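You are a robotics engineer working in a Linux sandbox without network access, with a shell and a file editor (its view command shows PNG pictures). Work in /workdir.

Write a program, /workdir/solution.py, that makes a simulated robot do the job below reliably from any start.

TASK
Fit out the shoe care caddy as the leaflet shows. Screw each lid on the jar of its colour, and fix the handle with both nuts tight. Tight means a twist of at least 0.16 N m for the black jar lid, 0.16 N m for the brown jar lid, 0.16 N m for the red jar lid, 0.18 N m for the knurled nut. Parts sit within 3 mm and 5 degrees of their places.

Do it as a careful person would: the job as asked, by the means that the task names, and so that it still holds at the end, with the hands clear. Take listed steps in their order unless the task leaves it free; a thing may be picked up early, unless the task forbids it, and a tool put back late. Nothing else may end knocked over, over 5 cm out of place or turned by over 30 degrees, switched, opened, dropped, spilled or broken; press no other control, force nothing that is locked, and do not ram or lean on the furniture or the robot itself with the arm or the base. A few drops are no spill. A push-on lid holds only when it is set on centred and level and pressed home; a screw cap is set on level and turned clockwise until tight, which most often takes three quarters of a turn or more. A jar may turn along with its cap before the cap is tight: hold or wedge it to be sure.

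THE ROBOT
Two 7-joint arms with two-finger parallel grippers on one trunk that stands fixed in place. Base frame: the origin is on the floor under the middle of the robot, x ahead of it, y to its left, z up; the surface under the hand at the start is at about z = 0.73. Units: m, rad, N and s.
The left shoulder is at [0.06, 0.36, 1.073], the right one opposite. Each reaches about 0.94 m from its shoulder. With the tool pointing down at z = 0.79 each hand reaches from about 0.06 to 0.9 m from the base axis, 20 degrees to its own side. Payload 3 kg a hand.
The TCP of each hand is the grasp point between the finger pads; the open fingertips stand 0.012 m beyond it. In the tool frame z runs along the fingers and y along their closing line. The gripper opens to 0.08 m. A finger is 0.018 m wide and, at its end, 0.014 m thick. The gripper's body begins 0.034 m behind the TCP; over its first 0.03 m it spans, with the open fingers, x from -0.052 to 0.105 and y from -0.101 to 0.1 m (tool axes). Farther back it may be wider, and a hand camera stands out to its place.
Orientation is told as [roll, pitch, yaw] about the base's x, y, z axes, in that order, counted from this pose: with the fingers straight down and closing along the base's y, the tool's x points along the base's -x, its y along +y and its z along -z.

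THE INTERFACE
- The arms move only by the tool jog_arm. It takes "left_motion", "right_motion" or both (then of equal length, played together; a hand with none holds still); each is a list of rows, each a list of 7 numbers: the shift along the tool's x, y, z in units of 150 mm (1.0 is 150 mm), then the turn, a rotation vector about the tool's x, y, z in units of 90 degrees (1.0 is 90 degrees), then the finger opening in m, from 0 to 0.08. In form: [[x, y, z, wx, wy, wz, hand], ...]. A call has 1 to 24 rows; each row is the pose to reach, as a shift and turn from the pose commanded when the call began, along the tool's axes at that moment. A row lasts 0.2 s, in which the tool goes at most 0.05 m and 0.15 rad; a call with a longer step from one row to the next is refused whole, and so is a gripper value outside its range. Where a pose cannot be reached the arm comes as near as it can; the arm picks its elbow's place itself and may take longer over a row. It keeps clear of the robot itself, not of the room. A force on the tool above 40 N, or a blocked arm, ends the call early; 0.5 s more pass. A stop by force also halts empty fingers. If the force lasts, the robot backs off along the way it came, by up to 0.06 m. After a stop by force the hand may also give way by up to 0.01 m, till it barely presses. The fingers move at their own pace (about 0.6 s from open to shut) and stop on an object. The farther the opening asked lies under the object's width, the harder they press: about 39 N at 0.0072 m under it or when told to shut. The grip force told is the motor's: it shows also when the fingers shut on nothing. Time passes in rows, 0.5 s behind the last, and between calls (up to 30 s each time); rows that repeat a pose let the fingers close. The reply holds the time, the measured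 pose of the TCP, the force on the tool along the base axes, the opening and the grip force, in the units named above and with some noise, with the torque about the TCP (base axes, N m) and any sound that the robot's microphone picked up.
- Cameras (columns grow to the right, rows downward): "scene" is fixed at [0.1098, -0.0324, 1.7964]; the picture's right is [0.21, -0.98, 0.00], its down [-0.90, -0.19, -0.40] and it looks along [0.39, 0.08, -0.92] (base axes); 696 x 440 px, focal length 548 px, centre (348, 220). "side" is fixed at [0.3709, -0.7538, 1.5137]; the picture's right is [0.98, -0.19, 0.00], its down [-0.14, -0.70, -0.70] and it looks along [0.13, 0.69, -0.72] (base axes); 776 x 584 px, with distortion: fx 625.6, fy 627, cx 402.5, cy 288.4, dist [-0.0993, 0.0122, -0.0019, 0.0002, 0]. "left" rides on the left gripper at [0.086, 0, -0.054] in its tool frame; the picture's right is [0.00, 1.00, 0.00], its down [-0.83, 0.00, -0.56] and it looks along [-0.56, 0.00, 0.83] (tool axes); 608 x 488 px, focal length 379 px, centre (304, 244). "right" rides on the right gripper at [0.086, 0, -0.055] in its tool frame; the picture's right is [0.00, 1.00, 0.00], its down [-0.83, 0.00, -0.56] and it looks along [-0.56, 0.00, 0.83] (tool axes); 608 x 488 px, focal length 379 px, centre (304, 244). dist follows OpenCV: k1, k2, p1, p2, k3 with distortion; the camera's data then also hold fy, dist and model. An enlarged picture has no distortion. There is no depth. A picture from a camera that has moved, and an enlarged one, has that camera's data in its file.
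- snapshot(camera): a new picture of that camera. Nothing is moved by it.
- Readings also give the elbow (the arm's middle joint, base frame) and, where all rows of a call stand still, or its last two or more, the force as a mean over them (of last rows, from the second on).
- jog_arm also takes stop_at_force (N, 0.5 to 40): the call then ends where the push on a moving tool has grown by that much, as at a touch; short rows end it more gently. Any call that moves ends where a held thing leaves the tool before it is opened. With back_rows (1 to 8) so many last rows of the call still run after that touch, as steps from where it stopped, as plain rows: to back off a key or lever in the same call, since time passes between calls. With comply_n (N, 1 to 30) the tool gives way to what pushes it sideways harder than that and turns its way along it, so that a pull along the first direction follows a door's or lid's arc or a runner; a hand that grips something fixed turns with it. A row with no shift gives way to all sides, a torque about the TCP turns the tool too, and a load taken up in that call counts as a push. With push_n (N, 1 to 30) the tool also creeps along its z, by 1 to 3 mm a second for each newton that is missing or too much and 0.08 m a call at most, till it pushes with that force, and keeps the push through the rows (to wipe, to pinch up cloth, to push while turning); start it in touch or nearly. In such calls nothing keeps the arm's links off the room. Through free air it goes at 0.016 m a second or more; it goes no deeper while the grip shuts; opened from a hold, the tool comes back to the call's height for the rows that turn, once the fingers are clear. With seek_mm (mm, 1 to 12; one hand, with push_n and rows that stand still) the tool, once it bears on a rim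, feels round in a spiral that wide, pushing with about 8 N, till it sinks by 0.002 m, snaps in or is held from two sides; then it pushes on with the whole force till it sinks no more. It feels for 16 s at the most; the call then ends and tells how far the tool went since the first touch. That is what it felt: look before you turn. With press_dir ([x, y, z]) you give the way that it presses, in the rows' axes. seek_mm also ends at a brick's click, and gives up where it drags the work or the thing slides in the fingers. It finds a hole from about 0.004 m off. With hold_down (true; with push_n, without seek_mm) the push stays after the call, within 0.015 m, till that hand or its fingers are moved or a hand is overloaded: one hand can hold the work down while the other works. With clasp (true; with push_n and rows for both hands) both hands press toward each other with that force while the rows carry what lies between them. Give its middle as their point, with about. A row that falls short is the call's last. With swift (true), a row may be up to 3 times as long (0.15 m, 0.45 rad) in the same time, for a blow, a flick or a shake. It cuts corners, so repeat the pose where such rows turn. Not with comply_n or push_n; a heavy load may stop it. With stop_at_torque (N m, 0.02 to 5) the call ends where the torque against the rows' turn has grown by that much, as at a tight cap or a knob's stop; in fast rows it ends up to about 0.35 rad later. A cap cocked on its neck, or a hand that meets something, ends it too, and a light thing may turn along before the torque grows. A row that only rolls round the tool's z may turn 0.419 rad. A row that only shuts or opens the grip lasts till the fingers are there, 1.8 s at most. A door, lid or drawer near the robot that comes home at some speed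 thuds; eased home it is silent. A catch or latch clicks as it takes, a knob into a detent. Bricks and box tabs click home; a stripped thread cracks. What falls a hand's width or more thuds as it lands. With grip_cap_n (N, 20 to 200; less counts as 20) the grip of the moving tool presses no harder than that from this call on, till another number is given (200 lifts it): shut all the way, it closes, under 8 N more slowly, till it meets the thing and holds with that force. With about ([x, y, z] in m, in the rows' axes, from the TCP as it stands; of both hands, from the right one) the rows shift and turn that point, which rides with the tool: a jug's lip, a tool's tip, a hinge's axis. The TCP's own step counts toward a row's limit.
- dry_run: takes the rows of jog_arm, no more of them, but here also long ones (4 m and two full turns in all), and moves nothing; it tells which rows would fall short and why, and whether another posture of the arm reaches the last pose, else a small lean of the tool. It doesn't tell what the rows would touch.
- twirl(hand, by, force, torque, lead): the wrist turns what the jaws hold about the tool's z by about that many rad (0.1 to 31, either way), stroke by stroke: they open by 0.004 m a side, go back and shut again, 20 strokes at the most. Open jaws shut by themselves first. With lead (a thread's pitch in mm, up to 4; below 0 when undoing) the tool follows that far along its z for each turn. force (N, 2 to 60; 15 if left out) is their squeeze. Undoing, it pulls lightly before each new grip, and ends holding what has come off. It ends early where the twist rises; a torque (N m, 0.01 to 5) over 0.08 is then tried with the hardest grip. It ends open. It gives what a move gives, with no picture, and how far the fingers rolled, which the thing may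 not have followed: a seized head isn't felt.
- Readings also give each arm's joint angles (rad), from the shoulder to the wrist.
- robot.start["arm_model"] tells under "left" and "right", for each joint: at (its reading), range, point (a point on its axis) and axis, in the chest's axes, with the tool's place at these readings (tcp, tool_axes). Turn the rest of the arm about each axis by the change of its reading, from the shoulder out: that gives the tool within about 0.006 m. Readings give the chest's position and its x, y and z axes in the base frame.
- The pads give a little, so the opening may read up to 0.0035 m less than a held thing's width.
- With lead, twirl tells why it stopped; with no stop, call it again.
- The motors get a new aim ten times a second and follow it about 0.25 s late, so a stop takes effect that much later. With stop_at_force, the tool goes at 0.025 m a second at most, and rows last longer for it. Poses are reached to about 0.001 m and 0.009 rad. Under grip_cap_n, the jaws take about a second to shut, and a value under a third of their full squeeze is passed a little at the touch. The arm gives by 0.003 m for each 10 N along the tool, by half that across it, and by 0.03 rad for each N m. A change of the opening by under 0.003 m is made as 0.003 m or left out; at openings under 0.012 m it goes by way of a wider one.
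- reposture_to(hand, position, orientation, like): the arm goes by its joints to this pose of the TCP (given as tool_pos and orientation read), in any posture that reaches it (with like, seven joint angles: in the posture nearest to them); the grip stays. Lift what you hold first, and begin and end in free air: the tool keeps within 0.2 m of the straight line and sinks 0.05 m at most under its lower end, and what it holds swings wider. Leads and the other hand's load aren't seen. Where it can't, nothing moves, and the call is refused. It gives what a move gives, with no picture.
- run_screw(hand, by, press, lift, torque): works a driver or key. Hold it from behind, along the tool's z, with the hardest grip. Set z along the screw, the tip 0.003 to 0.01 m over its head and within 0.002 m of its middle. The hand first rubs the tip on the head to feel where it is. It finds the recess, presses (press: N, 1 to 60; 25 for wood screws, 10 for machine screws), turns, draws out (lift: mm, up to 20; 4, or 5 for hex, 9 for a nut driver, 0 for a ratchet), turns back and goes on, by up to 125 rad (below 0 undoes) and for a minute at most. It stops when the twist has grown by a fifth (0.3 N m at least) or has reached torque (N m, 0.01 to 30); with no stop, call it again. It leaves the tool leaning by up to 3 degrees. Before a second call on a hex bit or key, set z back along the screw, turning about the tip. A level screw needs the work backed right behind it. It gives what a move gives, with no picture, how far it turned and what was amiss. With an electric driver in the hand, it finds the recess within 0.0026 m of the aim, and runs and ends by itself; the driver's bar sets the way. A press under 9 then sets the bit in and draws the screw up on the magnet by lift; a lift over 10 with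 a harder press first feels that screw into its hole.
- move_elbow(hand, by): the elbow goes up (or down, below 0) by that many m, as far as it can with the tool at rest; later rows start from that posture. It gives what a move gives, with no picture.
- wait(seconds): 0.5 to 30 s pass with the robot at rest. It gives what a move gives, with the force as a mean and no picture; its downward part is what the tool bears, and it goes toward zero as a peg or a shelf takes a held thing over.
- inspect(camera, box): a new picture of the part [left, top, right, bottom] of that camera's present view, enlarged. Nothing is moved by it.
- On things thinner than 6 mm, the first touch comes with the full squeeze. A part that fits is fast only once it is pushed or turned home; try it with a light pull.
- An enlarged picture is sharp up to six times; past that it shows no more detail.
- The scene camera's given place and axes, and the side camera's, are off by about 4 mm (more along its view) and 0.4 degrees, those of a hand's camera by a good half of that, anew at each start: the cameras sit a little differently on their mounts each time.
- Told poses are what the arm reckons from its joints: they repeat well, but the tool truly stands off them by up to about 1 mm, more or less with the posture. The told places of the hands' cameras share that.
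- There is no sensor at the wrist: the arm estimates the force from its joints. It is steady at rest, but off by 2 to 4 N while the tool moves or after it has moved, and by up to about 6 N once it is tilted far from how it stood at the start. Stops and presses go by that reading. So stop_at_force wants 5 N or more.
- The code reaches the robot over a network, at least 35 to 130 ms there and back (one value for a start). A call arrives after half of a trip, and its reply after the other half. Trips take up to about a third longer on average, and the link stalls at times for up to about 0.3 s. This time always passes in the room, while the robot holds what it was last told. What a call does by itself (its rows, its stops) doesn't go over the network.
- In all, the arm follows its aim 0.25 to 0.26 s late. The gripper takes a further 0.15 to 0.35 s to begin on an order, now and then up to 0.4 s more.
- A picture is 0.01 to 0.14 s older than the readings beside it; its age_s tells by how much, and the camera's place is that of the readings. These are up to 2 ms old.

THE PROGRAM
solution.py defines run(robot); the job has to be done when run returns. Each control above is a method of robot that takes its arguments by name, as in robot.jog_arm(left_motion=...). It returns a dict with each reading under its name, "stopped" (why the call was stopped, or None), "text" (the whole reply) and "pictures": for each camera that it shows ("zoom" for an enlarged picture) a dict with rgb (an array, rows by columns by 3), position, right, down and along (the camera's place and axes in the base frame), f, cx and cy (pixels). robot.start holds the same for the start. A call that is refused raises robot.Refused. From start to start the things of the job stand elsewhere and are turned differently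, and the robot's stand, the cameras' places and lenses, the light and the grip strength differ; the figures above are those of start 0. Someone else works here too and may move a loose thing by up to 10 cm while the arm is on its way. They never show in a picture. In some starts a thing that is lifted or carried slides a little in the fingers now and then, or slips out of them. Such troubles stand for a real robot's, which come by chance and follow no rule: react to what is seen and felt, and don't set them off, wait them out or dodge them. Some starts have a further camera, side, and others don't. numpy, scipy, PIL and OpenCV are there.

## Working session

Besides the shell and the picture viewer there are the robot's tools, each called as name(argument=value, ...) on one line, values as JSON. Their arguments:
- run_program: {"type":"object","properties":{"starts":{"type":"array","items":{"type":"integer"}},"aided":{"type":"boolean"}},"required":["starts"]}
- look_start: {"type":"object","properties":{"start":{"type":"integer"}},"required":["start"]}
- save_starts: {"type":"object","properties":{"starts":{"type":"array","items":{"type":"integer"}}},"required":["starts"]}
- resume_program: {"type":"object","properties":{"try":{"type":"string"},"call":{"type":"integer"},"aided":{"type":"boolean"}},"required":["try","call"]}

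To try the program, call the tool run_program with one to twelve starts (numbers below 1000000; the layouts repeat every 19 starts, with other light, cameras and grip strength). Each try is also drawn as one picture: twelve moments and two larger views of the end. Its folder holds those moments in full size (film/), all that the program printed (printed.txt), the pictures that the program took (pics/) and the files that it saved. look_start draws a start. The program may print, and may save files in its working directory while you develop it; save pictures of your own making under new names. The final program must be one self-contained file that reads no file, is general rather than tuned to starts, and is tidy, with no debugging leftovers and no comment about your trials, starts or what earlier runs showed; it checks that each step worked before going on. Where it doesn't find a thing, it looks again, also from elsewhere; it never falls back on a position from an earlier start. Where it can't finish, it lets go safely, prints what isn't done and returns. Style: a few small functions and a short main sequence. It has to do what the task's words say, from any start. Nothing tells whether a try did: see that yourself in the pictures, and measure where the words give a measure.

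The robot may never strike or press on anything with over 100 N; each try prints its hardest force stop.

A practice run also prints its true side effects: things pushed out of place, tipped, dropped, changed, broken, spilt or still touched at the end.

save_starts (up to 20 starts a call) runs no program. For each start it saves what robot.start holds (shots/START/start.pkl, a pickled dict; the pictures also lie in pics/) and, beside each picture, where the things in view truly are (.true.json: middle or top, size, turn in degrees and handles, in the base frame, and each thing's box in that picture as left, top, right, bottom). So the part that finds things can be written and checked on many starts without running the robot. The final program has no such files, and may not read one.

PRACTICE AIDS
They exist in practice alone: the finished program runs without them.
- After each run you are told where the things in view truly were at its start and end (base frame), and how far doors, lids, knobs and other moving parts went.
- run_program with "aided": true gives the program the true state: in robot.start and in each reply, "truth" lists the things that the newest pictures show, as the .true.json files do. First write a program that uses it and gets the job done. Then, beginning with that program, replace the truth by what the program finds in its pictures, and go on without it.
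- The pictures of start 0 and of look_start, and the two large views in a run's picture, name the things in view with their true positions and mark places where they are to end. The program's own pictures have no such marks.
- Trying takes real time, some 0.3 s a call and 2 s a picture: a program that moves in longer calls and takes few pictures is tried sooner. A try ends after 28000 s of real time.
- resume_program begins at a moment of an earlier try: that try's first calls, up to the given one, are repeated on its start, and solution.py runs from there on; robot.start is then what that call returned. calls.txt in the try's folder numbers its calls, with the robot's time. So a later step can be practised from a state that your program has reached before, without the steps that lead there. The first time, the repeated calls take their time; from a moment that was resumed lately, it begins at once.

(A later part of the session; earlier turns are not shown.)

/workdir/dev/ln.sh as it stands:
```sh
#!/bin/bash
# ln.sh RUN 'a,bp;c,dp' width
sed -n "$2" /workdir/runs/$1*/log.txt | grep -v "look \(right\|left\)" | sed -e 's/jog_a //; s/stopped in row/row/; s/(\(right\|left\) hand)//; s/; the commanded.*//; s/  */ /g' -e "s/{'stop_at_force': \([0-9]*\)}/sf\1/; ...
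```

run_program(starts=[101,102,103,104])

```text
start 101: the program ran to its end; ended at 1815 s after 932 calls; force stops 0; side effects: none; picture: runs/035_start101/film.png
truly, at the start (base frame, m): long divider middle [0.441, 0.041, 0.763], turned -90.0 degrees; short divider middle [0.473, -0.164, 0.763], turned -90.0 degrees; short divider middle [0.473, -0.206, 0.763], turned -90.0 degrees; short divider middle [0.473, -0.248, 0.763], turned -90.0 degrees; black cream jar middle [0.64, 0.371, 0.766], turned 178.0 degrees; black cream dauber middle [0.388, -0.184, 0.789], turned -90.0 degrees; brown cream jar middle [0.549, 0.429, 0.766], turned 11.0 degrees; brown cream dauber middle [0.388, -0.239, 0.789], turned -90.0 degrees; red cream jar middle [0.462, 0.371, 0.766], turned 77.0 degrees; red cream dauber middle [0.388, -0.294, 0.789], turned -90.0 degrees; dauber block middle [0.624, -0.219, 0.763], turned 153.0 degrees; shine sponge middle [0.712, 0.059, 0.754], turned -148.0 degrees; horsehair brush middle [0.573, -0.311, 0.763], turned 0.0 degrees; caddy handle middle [0.385, 0.041, 0.748], turned -90.0 degrees; black jar lid middle [0.689, 0.216, 0.744], turned -103.0 degrees; brown jar lid middle [0.53, 0.278, 0.748], turned -122.0 degrees
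truly, at the end (base frame, m): long divider middle [0.57, 0.042, 0.771], turned -90.0 degrees; short divider middle [0.537, 0.111, 0.771], turned -90.0 degrees; short divider middle [0.537, 0.042, 0.771], turned -90.0 degrees; short divider middle [0.537, -0.026, 0.771], turned -90.0 degrees; black cream jar middle [0.537, 0.145, 0.774], turned -8.0 degrees; black cream dauber middle [0.602, 0.159, 0.809], turned -56.0 degrees; brown cream jar middle [0.538, 0.077, 0.774], turned -176.0 degrees; brown cream dauber middle [0.603, 0.126, 0.809], turned -73.0 degrees; red cream jar middle [0.537, 0.008, 0.774], turned 124.0 degrees; red cream dauber middle [0.603, 0.092, 0.809], turned -71.0 degrees; dauber block middle [0.603, 0.126, 0.771], turned 91.0 degrees; shine sponge middle [0.538, -0.061, 0.773], turned 90.0 degrees; horsehair brush middle [0.602, -0.011, 0.771], turned 90.0 degrees; caddy handle middle [0.569, 0.043, 0.866], turned -90.0 degrees; black jar lid middle [0.537, 0.145, 0.795], turned -150.0 degrees; brown jar lid middle [0.538, 0.077, 0.795], turned -97.0 degrees
1708s; long divider: 0.3/0.1 | short divider: 1.4/0.4 | short divider: 0.6/0.4 | short divider: 1.3/0.1 | black jar: 0.6/0.0 | brown jar: 1.0/0.0 | red jar: 0.3/0.1 | black lid: 0.5/0.0 | brown lid: 1.3/0.0 | red lid: 0.7/0.0 | nudge [-0.6 -4.5  0.2] [ 0.   0.  -0.4] | nudge [-0.6 -2.9  0.4] [-0.  -0.  -0.6] | nudge [-0.2 -2.4  0.3] [-0.  -0.  -0.2] | sponge: 1.3/0.2 | brush: 0.5/0.2 | the dauber block is not where it should be | dauber block: 0.7/0.2 | black dauber: 1.2/0.0 | brown dauber: 0.7/0.0 | red dauber: 1.6/0.0 | nudge [ 1.9  2.7 -0.4] [-0.2 -0.1 -0.6] | no hand can get at the dauber block | nudge [ 1.9  2.7 -0.4] [-0.2 -0.1 -0.6] | no hand can get at the dauber block | nudge [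 1.9  2.7 -0.4] [-0.2 -0.1 -0.6] | no hand can get at the dauber block | dauber block: 3.4/0.6 | black dauber: 1.0/0.0 | brown dauber: 1.2/0.0 | red dauber: 2.1/0.0 | handle: 1.3/0.0 | nut: 0.6/0.0 | nut: 0.5/0.0

start 102: the program ran to its end; ended at 1974 s after 940 calls; force stops 0; side effects: none; picture: runs/035_start102/film.png
truly, at the start (base frame, m): long divider middle [0.341, -0.109, 0.763], turned -90.0 degrees; short divider middle [0.373, -0.314, 0.763], turned -90.0 degrees; short divider middle [0.373, -0.356, 0.763], turned -90.0 degrees; short divider middle [0.373, -0.398, 0.763], turned -90.0 degrees; black cream jar middle [0.532, 0.195, 0.766], turned -90.0 degrees; black cream dauber middle [0.288, -0.334, 0.789], turned -90.0 degrees; brown cream jar middle [0.438, 0.236, 0.766], turned -90.0 degrees; brown cream dauber middle [0.288, -0.389, 0.789], turned -90.0 degrees; red cream jar middle [0.257, 0.268, 0.766], turned 175.0 degrees; red cream dauber middle [0.288, -0.444, 0.789], turned -90.0 degrees; dauber block middle [0.639, -0.243, 0.752], turned 90.0 degrees; shine sponge middle [0.489, -0.367, 0.765], turned -39.0 degrees; horsehair brush middle [0.473, -0.461, 0.763], turned 0.0 degrees; caddy handle middle [0.285, -0.109, 0.748], turned -90.0 degrees; black jar lid middle [0.592, 0.095, 0.743], turned 112.0 degrees; brown jar lid middle [0.448, 0.113, 0.748], turned 75.0 degrees
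truly, at the end (base frame, m): long divider middle [0.473, -0.109, 0.771], turned -90.0 degrees; short divider middle [0.441, -0.041, 0.771], turned 90.0 degrees; short divider middle [0.441, -0.109, 0.771], turned -90.0 degrees; short divider middle [0.441, -0.178, 0.771], turned 90.0 degrees; black cream jar middle [0.44, -0.006, 0.774], turned 147.0 degrees; black cream dauber middle [0.507, 0.01, 0.809], turned -150.0 degrees; brown cream jar middle [0.439, -0.073, 0.774], turned -1.0 degrees; brown cream dauber middle [0.507, -0.023, 0.809], turned -37.0 degrees; red cream jar middle [0.441, -0.144, 0.774], turned -55.0 degrees; red cream dauber middle [0.506, -0.056, 0.809], turned -23.0 degrees; dauber block middle [0.506, -0.023, 0.771], turned 90.0 degrees; shine sponge middle [0.442, -0.213, 0.773], turned -2.0 degrees; horsehair brush middle [0.506, -0.162, 0.771], turned 90.0 degrees; caddy handle middle [0.471, -0.109, 0.866], turned -90.0 degrees; black jar lid middle [0.44, -0.006, 0.794], turned 122.0 degrees; brown jar lid middle [0.439, -0.073, 0.794], turned -12.0 degrees
1858s; long divider: 0.5/0.2 | short divider: 1.0/0.5 | short divider: 0.8/0.4 | short divider: 1.3/0.4 | black jar: 0.6/0.0 | brown jar: 0.3/0.0 | red jar: 0.9/0.0 | black lid: 0.7/0.0 | brown lid: 0.6/0.0 | red lid: 0.4/0.0 | nudge [0.4 4.  0.4] [ 0.1 -0.  -0.1] | nudge [-0.8  2.4  0.4] [0.  0.  0.2] | nudge [-0.8  1.7  0.6] [-0.   0.1  0.3] | sponge: 1.5/1.7 | brush: 0.7/0.1 | dauber block: 0.8/0.2 | the fingers met something on their way to the black dauber | the fingers met something on their way to the black dauber | black dauber: 1.6/0.0 | brown dauber: 1.8/0.0 | red dauber: 1.2/0.0 | handle: 0.9/0.2 | nut: 1.0/0.0 | nut: 0.5/0.0

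start 103: the program ran to its end; ended at 3791 s after 1752 calls; force stops 0; side effects: none; picture: runs/035_start103/film.png
truly, at the start (base frame, m): long divider middle [0.341, 0.091, 0.763], turned -90.0 degrees; short divider middle [0.373, -0.114, 0.763], turned -90.0 degrees; short divider middle [0.373, -0.156, 0.763], turned -90.0 degrees; short divider middle [0.373, -0.198, 0.763], turned -90.0 degrees; black cream jar middle [0.6, 0.465, 0.76], turned 3.0 degrees; black cream dauber middle [0.288, -0.134, 0.789], turned -90.0 degrees; brown cream jar middle [0.416, 0.415, 0.766], turned 167.0 degrees; brown cream dauber middle [0.288, -0.189, 0.789], turned -90.0 degrees; red cream jar middle [0.308, 0.447, 0.766], turned -173.0 degrees; red cream dauber middle [0.288, -0.244, 0.789], turned -90.0 degrees; dauber block middle [0.455, -0.13, 0.763], turned 101.0 degrees; shine sponge middle [0.625, 0.011, 0.754], turned -161.0 degrees; horsehair brush middle [0.473, -0.261, 0.763], turned 0.0 degrees; caddy handle middle [0.285, 0.091, 0.748], turned -90.0 degrees; black jar lid middle [0.518, 0.384, 0.748], turned 73.0 degrees; brown jar lid middle [0.438, 0.336, 0.748], turned -90.0 degrees
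truly, at the end (base frame, m): long divider middle [0.47, 0.093, 0.771], turned -90.0 degrees; short divider middle [0.437, 0.162, 0.771], turned -90.0 degrees; short divider middle [0.437, 0.094, 0.771], turned -90.0 degrees; short divider middle [0.437, 0.024, 0.771], turned -90.0 degrees; black cream jar middle [0.437, 0.196, 0.774], turned 94.0 degrees; black cream dauber middle [0.501, 0.212, 0.809], turned -45.0 degrees; brown cream jar middle [0.437, 0.129, 0.774], turned -39.0 degrees; brown cream dauber middle [0.502, 0.179, 0.809], turned -31.0 degrees; red cream jar middle [0.436, 0.059, 0.774], turned -151.0 degrees; red cream dauber middle [0.503, 0.146, 0.809], turned -41.0 degrees; dauber block middle [0.502, 0.179, 0.771], turned 91.0 degrees; shine sponge middle [0.437, -0.011, 0.773], turned 90.0 degrees; horsehair brush middle [0.502, 0.042, 0.771], turned 90.0 degrees; caddy handle middle [0.467, 0.094, 0.866], turned -90.0 degrees; black jar lid middle [0.437, 0.196, 0.795], turned 34.0 degrees; brown jar lid middle [0.437, 0.129, 0.794], turned -64.0 degrees
3518s; long divider: 0.3/0.1 | short divider: 1.6/0.2 | short divider: 0.5/0.2 | short divider: 0.6/0.3 | black jar: 0.6/0.0 | brown jar: 0.7/0.0 | the red jar did not get there: stopped in row 4 (left hand): the held thing left the tool; | red jar: 2.1/0.0 | black lid: 1.1/1.2 | brown lid: 1.1/0.0 | red lid: 0.4/0.0 | the sponge did not get there: stopped in row 5 (right hand): the held thing left the tool; | sponge: 0.9/0.7 | brush: 1.2/0.3 | dauber block: 0.6/0.1 | black dauber: 0.8/0.0 | brown dauber: 1.0/0.0 | red dauber: 0.9/0.0 | handle: 0.3/0.0 | the nut is not where it should be | nut: 0.4/0.0 | the nut is not to be seen | the nut is not where it should be | no hand can take the nut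 as it lies | no hand can take the nut as it lies | the nut is not where it should be | the nut is not where it should be | the nut is not where it should be | no hand can take the nut as it lies | no hand can take the nut as it lies | no hand can take the nut as it lies | Stopping: the nut could not be fitted. Not done: nut.

start 104: the program ran to its end; ended at 1789 s after 858 calls; force stops 0; side effects: none; picture: runs/035_start104/film.png
truly, at the start (base frame, m): long divider middle [0.341, -0.109, 0.763], turned -90.0 degrees; short divider middle [0.373, -0.314, 0.763], turned -90.0 degrees; short divider middle [0.373, -0.356, 0.763], turned -90.0 degrees; short divider middle [0.373, -0.398, 0.763], turned -90.0 degrees; black cream jar middle [0.558, 0.26, 0.766], turned 57.0 degrees; black cream dauber middle [0.288, -0.334, 0.789], turned -90.0 degrees; brown cream jar middle [0.438, 0.236, 0.766], turned -90.0 degrees; brown cream dauber middle [0.288, -0.389, 0.789], turned -90.0 degrees; red cream jar middle [0.348, 0.236, 0.766], turned -90.0 degrees; red cream dauber middle [0.288, -0.444, 0.789], turned -90.0 degrees; dauber block middle [0.458, -0.354, 0.763], turned -90.0 degrees; shine sponge middle [0.543, -0.384, 0.765], turned -143.0 degrees; horsehair brush middle [0.473, -0.461, 0.763], turned 0.0 degrees; caddy handle middle [0.285, -0.109, 0.748], turned -90.0 degrees; black jar lid middle [0.533, 0.116, 0.748], turned -109.0 degrees; brown jar lid middle [0.586, -0.046, 0.744], turned 78.0 degrees
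truly, at the end (base frame, m): long divider middle [0.471, -0.107, 0.771], turned -89.0 degrees; short divider middle [0.437, -0.038, 0.771], turned 90.0 degrees; short divider middle [0.438, -0.107, 0.771], turned -90.0 degrees; short divider middle [0.439, -0.176, 0.771], turned 91.0 degrees; black cream jar middle [0.436, -0.003, 0.774], turned -151.0 degrees; black cream dauber middle [0.502, 0.012, 0.809], turned -149.0 degrees; brown cream jar middle [0.437, -0.072, 0.774], turned 12.0 degrees; brown cream dauber middle [0.502, -0.021, 0.809], turned -50.0 degrees; red cream jar middle [0.438, -0.142, 0.774], turned 139.0 degrees; red cream dauber middle [0.503, -0.055, 0.809], turned -32.0 degrees; dauber block middle [0.502, -0.021, 0.771], turned -89.0 degrees; shine sponge middle [0.44, -0.21, 0.773], turned -90.0 degrees; horsehair brush middle [0.503, -0.159, 0.771], turned 91.0 degrees; caddy handle middle [0.469, -0.106, 0.866], turned -89.0 degrees; black jar lid middle [0.436, -0.003, 0.795], turned -98.0 degrees; brown jar lid middle [0.437, -0.072, 0.795], turned 127.0 degrees
1762s; long divider: 0.6/0.2 | short divider: 1.5/0.1 | short divider: 1.4/0.2 | short divider: 1.2/0.2 | black jar: 0.6/0.0 | brown jar: 0.4/0.0 | the red jar is not where it should be | red jar: 1.4/0.0 | black lid: 0.9/0.0 | brown lid: 0.6/0.0 | red lid: 0.8/0.0 | nudge [-0.6  1.8  0.3] [ 0.1  0.1 -0. ] | sponge: 1.3/0.9 | brush: 1.0/0.2 | dauber block: 0.3/0.2 | the fingers met something on their way to the black dauber | the fingers met something on their way to the black dauber | black dauber: 0.8/0.0 | brown dauber: 0.5/0.0 | red dauber: 1.4/0.0 | handle: 1.0/0.1 | nut: 1.1/0.0 | nut: 0.7/0.0
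```

```bash
cd /workdir; grep -n "^##\|^STATE\|^==\|locate nut\|spot nut" runs/035_start103/log.txt | cut -c1-190 | sed -n '1,4p;/STATE.*handle/,$p'
```

```text
96:  locate nut 0.80 [-85. 182.   8.] [ 0.01 -0.01  1.  ] 1s
97:  locate nut 0.45 [-234.  366.   -4.] [0.09 0.58 0.81] 7s
98:STATE 70 long divider
99:== long divider right insert cost=1.6 hold=0.00 w=0.005 take [-125.    0.   44.    7.    9. 1574.] put [   4.   -0.   50.    4.    1. 1573.] 0s
1178:STATE 740 handle
1179:== handle right insert cost=1.7 hold=0.00 w=0.026 take [-183.   -0.   14.    2.   -4. 1571.] put [   1.   -0.  131.    2.   -1. 1572.] 0s
1218:## handle: 0.3 mm and 0.0 degrees off its place
1219:STATE 767 nut
1220:== nut left insert cost=1.9 hold=0.00 w=0.025 take [  -85.   182.    18.    -5.    15. -1320.] put [   -0.   144.   156.     0.    -0. -2880.] 1s
1256:## the nut is not where it should be
1277:  locate nut 0.13 [ 52. 174.   0.] [ 0.09 -0.01  1.  ] 3s
1278:  spot nut guess [ -1. 145.] reach 0.07 but [] -> 0.00 [ -1. 145. 151.] [ 0. -0.  1.] 10s
1311:  locate nut 0.82 [-143.  124.    8.] [ 0.02 -0.    1.  ] 6s
1312:  spot nut guess [ -1. 145.] reach 1.00 but [] -> 0.93 [-143.  124.    8.] [-0.   -0.01  1.  ] 28s
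1329:  locate nut 0.75 [-143.  124.    8.] [ 0.04 -0.03  1.  ] 0s
1330:  spot nut guess [-143.  124.] reach 0.07 but [] -> 0.76 [-143.  124.    8.] [-0.02  0.03  1.  ] 12s
1331:== nut left insert cost=2.3 hold=0.00 w=0.025 take [ -143.   123.    18.    -6.    46. -1058.] put [    0.   142.   156.     2.     2. -2880.] 1s
1407:## nut: 0.4 mm and 0.0 degrees off its place
1408:STATE 896 nut
1413:  locate nut 0.00 [-296.  384.   -4.] [0. 0. 1.] 0s
1414:  spot nut guess [-230.  367.] reach 0.07 but [] -> 0.00 [-230.  367.    0.] [ 0.82 -0.57 -0.  ] 1s
1447:  locate nut 0.46 [-233.  367.   -4.] [-0.09  0.65  0.75] 8s
1448:  spot nut guess [-230.  367.] reach 1.00 but [] -> 0.63 [-231.  368.    0.] [ 0.95 -0.3   0.09] 25s
1453:  locate nut 0.00 [-254.  307.    1.] [0. 0. 1.] 0s
1454:  spot nut guess [-231.  368.] reach 0.07 but [] -> 0.00 [-231.  368.    0.] [ 0.95 -0.3   0.09] 1s
1490:  locate nut 0.17 [ 109. -617.    6.] [0.05 0.08 1.  ] 5s
1491:  spot nut guess [-230.  367.] reach 1.00 but [] -> 0.39 [ 192. -104.   -7.] [-0.63  0.26  0.74] 26s
1511:  locate nut 0.43 [-226.  370.    1.] [ 0.15 -0.28  0.95] 7s
1512:  spot nut guess [-230.  367.] reach 1.00 but [] -> 0.65 [-230.  368.    0.] [ 0.83 -0.56  0.  ] 22s
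1517:  locate nut 0.00 [-233.  328.    1.] [0. 0. 1.] 0s
1518:  spot nut guess [-230.  368.] reach 0.07 but [] -> 0.00 [-230.  368.    0.] [ 0.83 -0.56  0.  ] 1s
1535:  locate nut 0.61 [ -86. -267.    3.] [-0.05  0.2   0.98] 6s
1536:  spot nut guess [-230.  367.] reach 1.00 but [] -> 0.44 [ -94. -215.   15.] [0.01 0.89 0.46] 18s
1556:  locate nut 0.47 [-105. -246.    2.] [ 0.27 -0.09  0.96] 5s
1557:  spot nut guess [-230.  367.] reach 1.00 but [] -> 0.40 [-101. -246.   14.] [ 0.8  -0.03 -0.6 ] 18s
1577:  locate nut 0.24 [268. 136.  12.] [0.1  0.02 0.99] 4s
1578:  spot nut guess [-230.  367.] reach 1.00 but [] -> 0.57 [213. 343.  34.] [0.01 0.84 0.54] 18s
1595:  locate nut 0.19 [212. 317.  -2.] [-0.05 -0.04  1.  ] 3s
1596:  spot nut guess [213. 343.] reach 0.07 but [] -> 0.57 [216. 345.  29.] [-0.73 -0.11 -0.68] 15s
1613:  locate nut 0.24 [264. 138.  18.] [ 0.07 -0.3   0.95] 4s
1614:  spot nut guess [-230.  367.] reach 1.00 but [] -> 0.65 [288.  96.  44.] [ 0.64  0.31 -0.71] 17s
1631:  locate nut 0.24 [264. 136.  17.] [ 0.01 -0.07  1.  ] 2s
1632:  spot nut guess [288.  96.] reach 0.07 but [] -> 0.51 [280.  41.   7.] [-0.63 -0.38 -0.67] 14s
1652:  locate nut 0.17 [  59. -434.   14.] [-0.12  0.36  0.92] 4s
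1653:  spot nut guess [-230.  367.] reach 1.00 but [] -> 0.47 [ -97. -251.   14.] [ 0.93 -0.3  -0.23] 19s
1670:  locate nut 0.43 [ -89. -204.    2.] [0.02 0.35 0.93] 4s
1671:  spot nut guess [ -97. -251.] reach 0.07 but [] -> 0.44 [ -96. -210.   19.] [ 0.25  0.95 -0.18] 17s
1672:## the nut is not to be seen
1682:  locate nut 0.00 [-269.  312.    7.] [0. 0. 1.] 0s
1683:  spot nut guess [-230.  367.] reach 0.07 but [] -> 0.00 [-230.  367.    0.] [ 0.82 -0.57 -0.  ] 1s
1716:  locate nut 0.47 [-233.  369.   -5.] [0.04 0.24 0.97] 7s
1717:  spot nut guess [-230.  367.] reach 1.00 but [] -> 0.64 [-231.  368.   -0.] [ 0.97 -0.24  0.06] 25s
1722:  locate nut 0.00 [-233.  400.    7.] [0. 0. 1.] 0s
1723:  spot nut guess [-231.  368.] reach 0.07 but [] -> 0.00 [-231.  368.   -0.] [ 0.97 -0.24  0.06] 1s
1759:  locate nut 0.25 [-224.  353.   -5.] [ 0.04 -0.01  1.  ] 5s
1760:  spot nut guess [-230.  367.] reach 1.00 but [] -> 0.72 [-184. -279.   16.] [-0.46  0.07 -0.89] 21s
1777:  locate nut 0.12 [-129. -250.   -4.] [-0.09  0.01  1.  ] 2s
1778:  spot nut guess [-184. -279.] reach 0.07 but [] -> 0.89 [-180. -277.   16.] [-0.01 -0.36 -0.93] 14s
1779:== nut left pass cost=9.7 hold=1.43 w=0.025 take [ -180.  -274.    22.   -68.  -196. -1605.] put False 98s
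1791:## the nut is not where it should be
1815:  locate nut 0.12 [-113. -256.    9.] [-0.01  0.12  0.99] 2s
1816:  spot nut guess [-180. -277.] reach 0.07 but [] -> 0.63 [-181. -279.   17.] [-0.08 -0.17 -0.98] 16s
1849:  locate nut 0.25 [-219.  341.    1.] [-0.05 -0.02  1.  ] 6s
1850:  spot nut guess [-180. -277.] reach 1.00 but [] -> 0.67 [-178. -278.   17.] [ 0.29  0.31 -0.9 ] 23s
1867:  locate nut 0.26 [-107. -205.    2.] [-0.14 -0.15  0.98] 3s
1868:  spot nut guess [-178. -278.] reach 0.07 but [] -> 0.83 [-178. -280.   16.] [ 0.07  0.44 -0.89] 13s
1869:== nut None lay cost=inf 8s
1870:## no hand can take the nut as it lies
1889:  locate nut 0.23 [-108. -287.   -0.] [-0.12  0.01  0.99] 3s
1890:  spot nut guess [-178. -280.] reach 0.07 but [] -> 0.73 [-178. -280.   16.] [-0.03  0.46 -0.89] 13s
1891:== nut None lay cost=inf 8s
1892:## no hand can take the nut as it lies
1911:  locate nut 0.24 [-104. -246.   -1.] [-0.32  0.01  0.95] 3s
1912:  spot nut guess [-178. -280.] reach 0.07 but [] -> 0.85 [-181. -277.   16.] [ 0.39 -0.02 -0.92] 14s
1913:== nut right pass cost=11.7 hold=1.85 w=0.025 take [-179. -267.   24.  -69.  120. 1455.] put False 31s
1922:## the nut is not where it should be
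1944:  locate nut 0.21 [-110. -287.   -1.] [ 0.12 -0.06  0.99] 3s
1945:  spot nut guess [-181. -277.] reach 0.07 but [] -> 0.67 [-180. -278.   17.] [-0.27 -0.12 -0.96] 15s
1978:  locate nut 0.34 [ 137. -623.   -9.] [ 0.43 -0.16  0.89] 7s
1979:  spot nut guess [-181. -277.] reach 1.00 but [] -> 0.76 [-182. -281.   16.] [ 0.41 -0.06 -0.91] 24s
1996:  locate nut 0.12 [-134. -249.   -1.] [-0.03 -0.07  1.  ] 2s
1997:  spot nut guess [-182. -281.] reach 0.07 but [] -> -0.03 [-176. -277.   15.] [ 0.12 -0.26  0.96] 8s
2033:  locate nut 0.97 [ -98. -224.    4.] [ 0.   -0.09  1.  ] 9s
2034:  spot nut guess [-181. -277.] reach 1.00 but [] -> 0.43 [187. -96.  -3.] [0.75 0.11 0.66] 32s
2051:  locate nut 0.43 [-226.  369.    2.] [ 0.13 -0.16  0.98] 6s
2052:  spot nut guess [-181. -277.] reach 1.00 but [] -> 0.48 [195. 359.   0.] [ 0.59 -0.44  0.68] 17s
2069:  locate nut 0.23 [225. 372.  16.] [0.13 0.12 0.98] 3s
2070:  spot nut guess [195. 359.] reach 0.07 but [] -> 0.59 [217. 347.  29.] [ 0.57 -0.46 -0.68] 15s
2087:  locate nut 0.62 [ -87. -226.    2.] [-0.09 -0.03  0.99] 4s
2088:  spot nut guess [-181. -277.] reach 1.00 but [] -> 0.53 [ -98. -259.   13.] [0.73 0.43 0.52] 15s
2108:  locate nut 0.41 [-104. -246.    2.] [-0.07 -0.01  1.  ] 3s
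2109:  spot nut guess [ -98. -259.] reach 0.07 but [] -> 0.43 [ -98. -251.   19.] [ 0.99 -0.14 -0.08] 14s
2126:  locate nut 0.22 [  37. -437.   -0.] [-0.2   0.28  0.94] 4s
2127:  spot nut guess [-181. -277.] reach 1.00 but [] -> 0.70 [-180. -278.   17.] [-0.27 -0.11 -0.96] 16s
2144:  locate nut 0.12 [-228. -342.    2.] [-0.05 -0.03  1.  ] 2s
2145:  spot nut guess [-180. -278.] reach 0.07 but [] -> 0.68 [-180. -280.   18.] [ 0.01 -0.18 -0.98] 16s
2146:== nut left pass cost=9.7 hold=1.43 w=0.025 take [-180. -282.   26.   12. -195. 1568.] put False 101s
2158:## the nut is not where it should be
2182:  locate nut 0.12 [-129. -244.   -6.] [-0.12 -0.17  0.98] 3s
2183:  spot nut guess [-180. -280.] reach 0.07 but [] -> 0.68 [-181. -277.   17.] [-0.32  0.12 -0.94] 14s
2184:== nut right pass cost=14.3 hold=1.85 w=0.025 take [-180. -276.   28. -536.  567. 1554.] put False 25s
2193:## the nut is not where it should be
2215:  locate nut 0.15 [-107. -254.    5.] [-0.19  0.08  0.98] 2s
2216:  spot nut guess [-181. -277.] reach 0.07 but [] -> 0.60 [-182. -279.   17.] [ 0.05  0.2  -0.98] 16s
2249:  locate nut 0.24 [-218.  337.    4.] [0.02 0.05 1.  ] 6s
2250:  spot nut guess [-181. -277.] reach 1.00 but [] -> 0.76 [-181. -278.   16.] [-0.28 -0.03 -0.96] 21s
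2267:  locate nut 0.13 [-111. -291.   11.] [-0.08 -0.04  1.  ] 2s
2268:  spot nut guess [-181. -278.] reach 0.07 but [] -> 0.57 [-183. -279.   17.] [ 0.03  0.25 -0.97] 16s
2269:== nut None lay cost=inf 9s
2270:## no hand can take the nut as it lies
2289:  locate nut 0.12 [-115. -292.    8.] [ 0.17 -0.17  0.97] 3s
2290:  spot nut guess [-183. -279.] reach 0.07 but [] -> 0.64 [-182. -278.   17.] [-0.03  0.31 -0.95] 17s
2323:  locate nut 0.25 [-219.  341.    2.] [-0.03 -0.03  1.  ] 6s
2324:  spot nut guess [-183. -279.] reach 1.00 but [] -> 0.72 [-184. -280.   16.] [ 0.16  0.49 -0.86] 22s
2341:  locate nut 0.22 [-107. -287.   -0.] [-0.14 -0.11  0.98] 3s
2342:  spot nut guess [-184. -280.] reach 0.07 but [] -> 0.77 [-178. -277.   16.] [-0.3   0.42 -0.86] 18s
2343:== nut None lay cost=inf 7s
2344:## no hand can take the nut as it lies
2363:  locate nut 0.22 [-108. -287.   -1.] [-0.17 -0.1   0.98] 3s
2364:  spot nut guess [-178. -277.] reach 0.07 but [] -> 0.67 [-181. -279.   18.] [ 0.01 -0.03 -1.  ] 14s
2397:  locate nut 0.27 [-223.  351.   -4.] [ 0.01 -0.02  1.  ] 6s
2398:  spot nut guess [-178. -277.] reach 1.00 but [] -> 0.68 [-178. -278.   16.] [-0.28  0.39 -0.88] 21s
2415:  locate nut 0.23 [-107. -247.   -1.] [-0.06  0.13  0.99] 3s
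2416:  spot nut guess [-178. -278.] reach 0.07 but [] -> 0.84 [-179. -282.   16.] [-0.39 -0.29 -0.87] 13s
2417:== nut None lay cost=inf 8s
2418:## no hand can take the nut as it lies
2421:## Stopping: the nut could not be fitted. Not done: nut.
```

View /workdir/runs/035_start103/film.png

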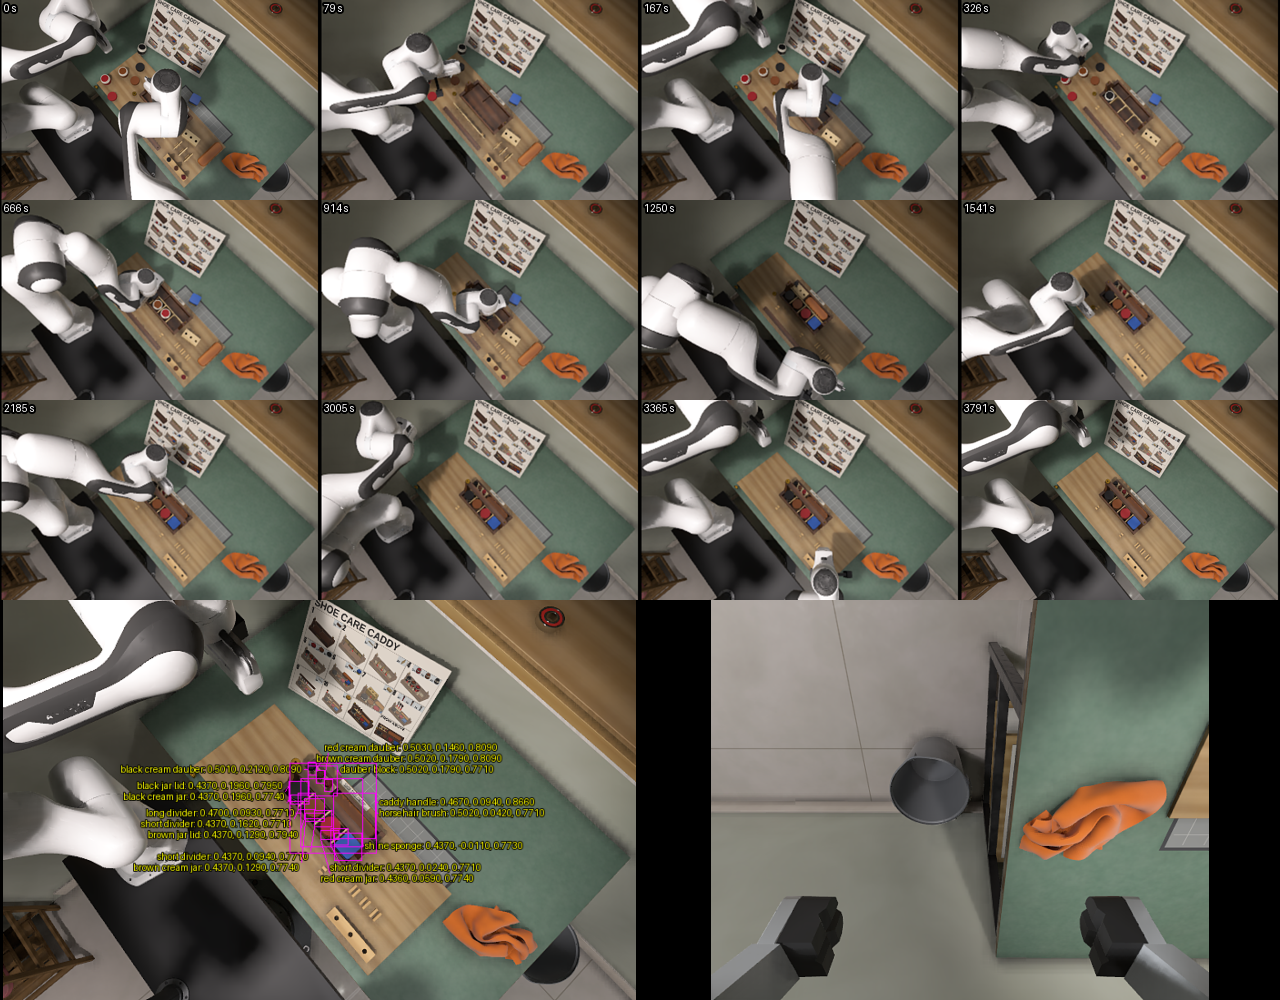

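```bash
cd /workdir; dev/ln.sh 035_start103 '1220,1257p'; echo; grep -n "fingers met\|not where" runs/035_start10[124]/log.txt; n=$(grep -n "STATE.*black dauber" runs/035_start102/log.txt | head -1 | cut -d: -f1); dev/ln.sh 035_start102 "$n,$((n+110))p" | grep -v "repos\|t=.*op=79"
```

```text
== nut left insert cost=1.9 hold=0.00 w=0.025 take [ -85. 182. 18. -5. 15. -1320.] put [ -0. 144. 156. 0. -0. -2880.] 1s
 #768 r t=1384 [468.3 92.3 994.7] [-0. 0. 1.57] F [0 3 0] op=79.8 
 #769 repos r t=1388 [ 329.7 -660.3 1120.2] [ 0. 0. -0.] F [0 3 1] op=79.8 
 #770 r t=1389 [ 330. -660.2 1120.2] [0. 0. 0.] F [-1 2 0] op=79.8 
 #771 l t=1391 [ 419.1 340.1 1249.8] [0. 0. 0.] F [0 0 1] op=39.2 
 #772 repos l t=1393 [384.6 272.2 970.1] [-0.01 0.01 -1.32] F [0 0 0] op=39.2 
 #773 l t=1394 [383.4 272.7 877.8] [-0.01 0.01 -1.32] F [0 0 0] op=39.2 
 #775 l t=1396 [384.1 273. 817.8] [-0.01 0.01 -1.32] F [-1 0 1] op=39.2 
 fit NUT n=2 r=6 share=0.83 [ -0.2 0.7 -0.1 0.1 0.1 -15. ]
 fit NUT n=2 r=6 share=0.86 [ -0.1 -0.1 -1.5 1.5 12.3 -25.8]
 #777 l t=1399 [383.3 274.3 758.4] [-0. -0. -1.33] F [0 0 1] op=39.2 sf8 
 #778 l t=1401 [383.2 274.3 758.4] [-0. -0. -1.33] F [-1 0 1] op=23.2 
 fit NUT n=1 r=2 share=0.82 [ 0.4 0. 0.5 0.1 1.8 -0. ]
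 fit NUT n=1 r=6 share=0.84 [-0.2 0. 0.8 -0.4 2.4 -0.1]
 arch z [ 58. 94. 104. 104. 104. 104. 164.]
 #780 l t=1407 [403.3 238.8 877.4] [-0. -0.01 -2.65] F [0 1 0] op=23.2 
 #781 l t=1409 [468.5 234.3 922.5] [-0.01 -0. -2.88] F [-1 0 0] op=23.2 
 #783 l t=1411 [468.4 234.4 922.5] [-0.01 -0. -2.88] F [-1 1 0] op=23.2 
 fit NUT n=1 r=2 share=0.87 [-0.1 0. 0.1 -0.1 1.7 -0. ]
 fit NUT n=1 r=6 share=0.88 [-0.2 0. 0.2 -1. 6.9 -0. ]
 fit CADDY n=2 r=2 share=0.64 [-1.1 0.9 0. 1.1 -0.4 -4.4]
 #785 l t=1412 [469. 235.2 923.4] [-0. -0.01 -2.88] F [-1 0 0] op=23.2 
 #786 l t=1413 [469.2 236.2 910.2] [-0. -0.01 -2.88] F [-1 0 0] op=23.2 
 #787 l t=1414 [467.9 235.5 909.8] [-0. -0.01 -2.88] F [-1 0 0] op=23.2 
 #788 l t=1415 [468. 235.4 910.8] [-0. -0.01 -2.88] F [-1 0 0] op=23.2 
 #789 l t=1416 [468.9 235.9 901.7] [-0. -0.01 -2.87] F [0 1 0] op=23.2 sf10 row 4 : TOUCH
 #790 l t=1418 [468.9 236. 901.7] [-0. -0.01 -2.87] F [0 1 0] op=33.3 heard: thud
 fit CADDY n=1 r=2 share=0.68 [ 0.4 -0.3 -0. 1.2 0.2 6. ]
 fit NUT n=1 r=4 share=0.18 [-1. 0.5 0.1 -0. 0.1 -0. ]
 fit NUT n=1 r=6 share=0.23 [-1.3 -3.7 4. -0.4 -5.2 0. ]
## the nut is not where it should be
 #792 r t=1420 [ 329.9 -659.9 1120.4] [0. 0. 0.] F [0 1 3] op=79.8 

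runs/035_start101/log.txt:929:## the dauber block is not where it should be
runs/035_start102/log.txt:1104:## the fingers met something on their way to the black dauber
runs/035_start102/log.txt:1129:## the fingers met something on their way to the black dauber
runs/035_start104/log.txt:342:## the red jar is not where it should be
runs/035_start104/log.txt:938:## the fingers met something on their way to the black dauber
runs/035_start104/log.txt:963:## the fingers met something on their way to the black dauber
STATE 698 black dauber
== black dauber right insert cost=4.2 hold=0.40 w=0.022 take [-180. -226. 86. -12. 197. 189.] put [ 38. 120. 103. 25. 199. -240.] 5s
 #699 r t=1214 [506.9 -38.3 970.2] [-0. -0.03 1.59] F [ 1 -1 0] op=35.6 
 #701 r t=1218 [ 310.4 -330.1 945.4] [0.01 0.2 0.19] F [0 0 0] op=35.6 
 #703 r t=1219 [ 299.4 -331.9 885.8] [0.01 0.2 0.19] F [1 0 0] op=35.6 
 fit DAUBER n=2 r=6 share=0.69 [-0.3 0.2 -0. -0.1 0.2 35.9]
 fit DAUBER n=2 r=6 share=0.64 [ 3.1 0.1 1.8 -2.7 -35.1 18.6]
 #705 r t=1221 [ 295. -332.2 863.1] [-0. 0.2 0.22] F [0 0 2] op=35.6 sf8 
## the fingers met something on their way to the black dauber
 #706 r t=1223 [ 294.9 -332.2 863.2] [-0. 0.2 0.22] F [0 0 2] op=35.6 
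 #707 r t=1224 [ 294.9 -332.2 863.2] [-0. 0.2 0.22] F [0 0 2] op=43.6 
 #708 r t=1227 [ 306.2 -329.4 922.1] [-0. 0.2 0.22] F [ 1 0 -1] op=43.6 sf15 
 #709 l t=1229 [ 420.1 339.1 1249.4] [0. 0. 0.] F [ 2 -2 0] op=80.0 
 #710 r t=1230 [ 306. -329.5 970.2] [-0. 0.2 0.22] F [ 1 0 -1] op=43.6 
 #712 r t=1233 [ 342.9 -333.5 949.9] [-0. 0.5 0. ] F [1 0 0] op=43.6 
 #715 r t=1237 [ 309.7 -353.3 964.9] [0. 0.05 2.4 ] F [-1 -1 1] op=43.6 
 fit CADDY n=2 r=2 share=0.86 [-1.3 1.2 0.4 -0.4 -0.1 -3.9]
 locate black dauber 0.74 [-180. -225. 48.] [0.01 0. 1. ] 0s
 spot black dauber guess [-180. -225.] reach 0.11 but [] -> 0.75 [-180. -225. 48.] [-0.01 0. 1. ] 6s
== black dauber right insert cost=4.2 hold=0.40 w=0.022 take [ -180. -225. 86. -306. -29. -2903.] put [ 37. 122. 104. 290. -36. 2884.] 5s
 #717 r t=1250 [ 309.8 -353.5 970.4] [0. 0.05 2.4 ] F [-1 -2 -1] op=35.6 
 #719 r t=1254 [ 312.8 -328.8 945.2] [-0.01 -0.21 -2.92] F [ 1 -2 0] op=35.6 
 #721 r t=1255 [ 301.4 -331.2 885.9] [ 0. -0.21 -2.92] F [ 2 -1 0] op=35.6 
 fit DAUBER n=2 r=6 share=0.70 [ 0.7 0.1 -0. -0. -0. -5.6]
 fit DAUBER n=2 r=6 share=0.70 [ 0.7 0.1 0.1 -0.4 1. -4.1]
 #723 r t=1257 [ 295.6 -332.8 861.6] [ 0. -0.2 -2.92] F [ 1 -2 0] op=35.6 sf8 
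## the fingers met something on their way to the black dauber
 #724 r t=1258 [ 295.6 -332.8 861.6] [ 0. -0.2 -2.92] F [ 1 -2 0] op=35.6 
 #725 r t=1260 [ 295.5 -332.9 861.7] [-0. -0.2 -2.92] F [ 1 -2 0] op=43.6 
 #726 r t=1263 [ 306.9 -330.1 920.1] [-0. -0.2 -2.92] F [ 1 0 -2] op=43.6 sf15 
 #727 l t=1264 [ 420.1 339.1 1249.4] [0. 0. 0.] F [ 2 -2 0] op=80.0 
 #728 r t=1265 [ 306.8 -330. 970.2] [-0. -0.2 -2.92] F [ 3 0 -1] op=43.6 
 #730 r t=1271 [ 343.9 -333.7 950.1] [ 0. 0.5 -0. ] F [1 0 1] op=43.6 
 #733 r t=1275 [ 310.4 -353.7 965.2] [-0. 0.04 2.4 ] F [-1 1 0] op=43.6 
 fit CADDY n=2 r=2 share=0.88 [-0.3 -0.1 0.2 -0.2 -0.5 1.3]
 locate black dauber 0.73 [-179. -226. 47.] [-0.02 0.02 1. ] 0s
 spot black dauber guess [-179. -225.] reach 0.11 but [] -> 0.73 [-179. -226. 47.] [-0.02 0.03 1. ] 7s
== black dauber right insert cost=4.3 hold=0.80 w=0.022 take [-180. -225. 86. -194. 362. 790.] put [ 37. 122. 105. 49. 398. -240.] 5s
 #735 r t=1288 [ 310.6 -353.7 970.3] [0. 0.05 2.4 ] F [-1 1 -1] op=35.6 
 #737 r t=1292 [ 317. -298.2 939.3] [-0.04 0.4 0.79] F [ 0 -1 1] op=35.6 
 #739 r t=1293 [ 302.5 -314.9 883. ] [-0.04 0.4 0.79] F [0 1 2] op=35.6 
 fit DAUBER n=2 r=6 share=0.78 [ -0.8 0.9 -0. 0.2 0.1 -15.4]
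 fit DAUBER n=2 r=6 share=0.87 [ 0.7 3.1 0.1 26.8 -19. -14.7]
 #741 r t=1296 [ 287.1 -333.8 828. ] [-0. 0.4 0.79] F [ 2 -1 -1] op=35.6 sf8 
 #742 r t=1298 [ 287.1 -333.8 828. ] [-0. 0.4 0.79] F [ 2 -1 -1] op=21.6 
 fit DAUBER n=1 r=2 share=0.72 [0.9 0.6 0.1 0.2 1.4 0.1]
 fit DAUBER n=1 r=6 share=0.73 [ 2.2 0.6 -0.4 1.8 8.3 0.2]
 arch z [58. 58. 59. 86. 73. 72. 64.]
 #744 r t=1304 [469.7 -70.3 902. ] [-0.07 0.32 -0.12] F [ 1 -1 0] op=21.6 
 #745 r t=1306 [505.3 12.2 893.9] [-0. 0.4 -0.24] F [ 1 -1 0] op=21.6 
 #747 r t=1307 [504.8 13.4 893.3] [-0. 0.4 -0.24] F [1 0 0] op=21.6 
 fit DAUBER n=1 r=2 share=0.88 [-0.3 -0.2 -0.1 2.5 -4.1 1.1]
 fit DAUBER n=1 r=6 share=0.78 [ 0.1 -0.3 2.5 5.9 25.6 2.7]
 fit CADDY n=2 r=2 share=0.82 [ 1.6 -0.9 -0.3 0.7 0.3 2.8]
 fit BLOCK n=2 r=4 share=0.96 [ 0.2 -0.2 0. -0.7 0.3 -0. ]
 #749 r t=1308 [507. 11.5 891.9] [ 0. 0.4 -0.24] F [1 0 0] op=21.6 
 #750 r t=1310 [506.8 11.6 883.4] [ 0. 0.41 -0.24] F [1 0 0] op=21.6 
 #751 r t=1310 [506.2 12.7 884.2] [-0.01 0.41 -0.25] F [0 0 0] op=21.6 
 #752 r t=1312 [507. 12.3 884.5] [-0. 0.4 -0.24] F [ 0 0 -1] op=21.6 
 #753 r t=1314 [506.9 11.5 847.5] [-0. 0.4 -0.24] F [-2 0 6] op=21.6 sf10 
 #754 r t=1316 [506.9 11.3 847.6] [ 0. 0.4 -0.24] F [0 1 0] op=29.4 
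 #755 r t=1317 [525.6 7. 891.4] [ 0. 0.41 -0.24] F [ 1 0 -1] op=29.4 
 #757 r t=1319 [552.8 -0.5 958.1] [-0. 0.4 -0.24] F [0 0 0] op=29.4 
 fit CADDY n=2 r=2 share=0.83 [ 0.2 0. -0.2 0.1 0.1 -0.1]
 fit DAUBER n=2 r=6 share=0.90 [ 0.7 -0.3 -0. 0. 0. -3.9]
 fit DAUBER n=2 r=6 share=0.93 [-0.5 0.9 -1. 14.8 15.5 5.3]
## black dauber: 1.6 mm and 0.0 degrees off its place
STATE 758 brown dauber
== brown dauber right insert cost=4.2 hold=0.80 w=0.022 take [-180. -281. 86. -68. 388. 403.] put [ 39. 88. 104. -265. 339. 1312.] 4s
 #759 r t=1325 [552.7 -0.1 971. ] [-0. 0.4 -0.24] F [ 1 -1 0] op=36.4 
 #761 r t=1328 [ 330.8 -373.4 939.6] [0.01 0.39 0.42] F [0 0 2] op=36.4 
 #763 r t=1330 [ 309.2 -380.1 883.8] [0.02 0.39 0.41] F [ 1 -2 0] op=36.4 
 fit DAUBER n=2 r=6 share=0.83 [ -0.1 -0. -0. -0.1 -0.2 -12.8]
 fit DAUBER n=2 r=6 share=0.87 [ 2.8 1. -0.8 12.2 -37.8 6.8]
 #765 r t=1333 [ 287.7 -388.9 827.8] [0. 0.4 0.4] F [0 0 1] op=36.4 sf8 
 #766 r t=1335 [ 287.7 -388.9 827.9] [0. 0.4 0.4] F [0 0 1] op=22.0 
 fit DAUBER n=1 r=2 share=0.69 [ 1. -0.2 0.2 0.6 0.9 0.2]
 fit DAUBER n=1 r=6 share=0.67 [ 5.3 -0. 1. -1.4 49.5 -0.6]
 arch z [58. 58. 58. 58. 58. 58. 64.]
 #768 r t=1341 [ 607.5 -155.6 887.3] [-0.06 0.42 1.08] F [0 0 0] op=22.0 
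 #769 r t=1344 [508. -20.6 892.3] [0. 0.4 1.33] F [0 0 0] op=22.0 
 #771 r t=1345 [507.5 -20.9 891.9] [0. 0.4 1.34] F [0 0 1] op=22.0 
 fit DAUBER n=1 r=2 share=0.87 [-0. -0. -0.1 0.2 -2. 0.1]
```

```bash
cd /workdir; for r in runs/029* runs/032* runs/034_start96 runs/035*; do awk -v R=$(basename $r) '/^== nut.*insert/{p=1} p&&/stop_at_force.: 10/{l=$0; getline a; getline b; getline c; getline d; getline e; getline f; print R, substr(l,1,125), (l~/changed/?"TOUCH":""), (a~/thud/?"THUD":""), f; p=0}' $r/log.txt; done | sed -e 's/jog_a //; s/  */ /g; s/{.stop_at_force.: 10}//; s/stopped in row.*hand)[^TH]*//' | cut -c1-150; grep -n "^705\|^ *705" runs/035_start102/calls.txt | cut -c1-600; ls runs/035_start102
```

```text
029_start57 #757 l t=1232 [569.1 134.7 895.5] [ 0.01 -0. -2.63] F [-1 2 -1] op=23.4  height 6.0
029_start57 #835 r t=1524 [ 569.8 -153.1 895.7] [ 0. -0. 0.54] F [-1 -1 0] op=23.4  height 6.0
029_start58 #787 l t=1266 [569.2 84.1 895.3] [-0.01 0. 2.62] F [ 1 -1 2] op=23.0  height 6.4
029_start58 #866 r t=1566 [ 568.6 -201.4 897.9] [-0. -0. -2.89] F [2 0 1] op=24.2  height 5.6
032_start30 #843 l t=1457 [518.2 83.4 895.3] [ 0. 0. -1.31] F [0 2 2] op=24.7  stopped in row 4 (left h TOUCH height 5.8
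032_start30 #883 l t=1677 [ 518.2 -201.4 897.8] [-0.01 0.01 0.79] F [0 1 1] op=24.7  height 6.6
034_start96 #2327 r t=4933 [569. 82.4 898.2] [-0. -0.01 2.36] F [ 0 0 -1] op=24.7  height 6.0
034_start96 #2423 l t=5294 [434. -55.3 764.4] [-0.05 -0.21 -0.5 ] F [-1 0 0] op=22.7  stopped in row 10 (l TOUCH fit NUT n=2 r=6 share=0.75 [-1.4 -0.2
034_start96 #2450 r t=5332 [ 567.6 -205.8 898.4] [-0.01 -0.01 -1.31] F [ 0 1 -1] op=23.1  height 6.1
035_start101 #868 l t=1405 [570.2 184.5 896.7] [-0. 0. 0.27] F [ 0 -1 -1] op=23.0  height 5.6
035_start101 #908 l t=1619 [ 570.1 -100.7 894.5] [ 0. -0.04 -2.09] F [0 1 0] op=23.0  height 5.9
035_start102 #870 r t=1493 [470.6 36.4 895.7] [ 0. 0. -0.76] F [ 0 1 -2] op=24.6  height 5.6
035_start102 #913 l t=1726 [ 475.7 -252.7 895.8] [-0. 0. 2.37] F [ 1 -4 -1] op=24.8  height 5.7
035_start103 #789 l t=1416 [468.9 235.9 901.7] [-0. -0.01 -2.87] F [0 1 0] op=23.2  stopped in row 4 (left h TOUCH THUD ## the nut is not where it sho
035_start103 #875 l t=1589 [469.7 234.9 898.1] [-0.01 -0. -2.87] F [ 0 0 -1] op=24.4  height 6.1
035_start104 #771 l t=1304 [468.7 33.8 897.5] [ 0. -0. -1.83] F [ 0 -1 0] op=24.5  height 5.9
035_start104 #834 r t=1592 [ 468.1 -250.7 896.9] [ 0. -0. 2.63] F [-1 -2 -2] op=24.2  height 6.0
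705:705 1221.3 s jog_arm
calls.txt
film
film.png
log.txt
pics
printed.txt
solution.py
st
```

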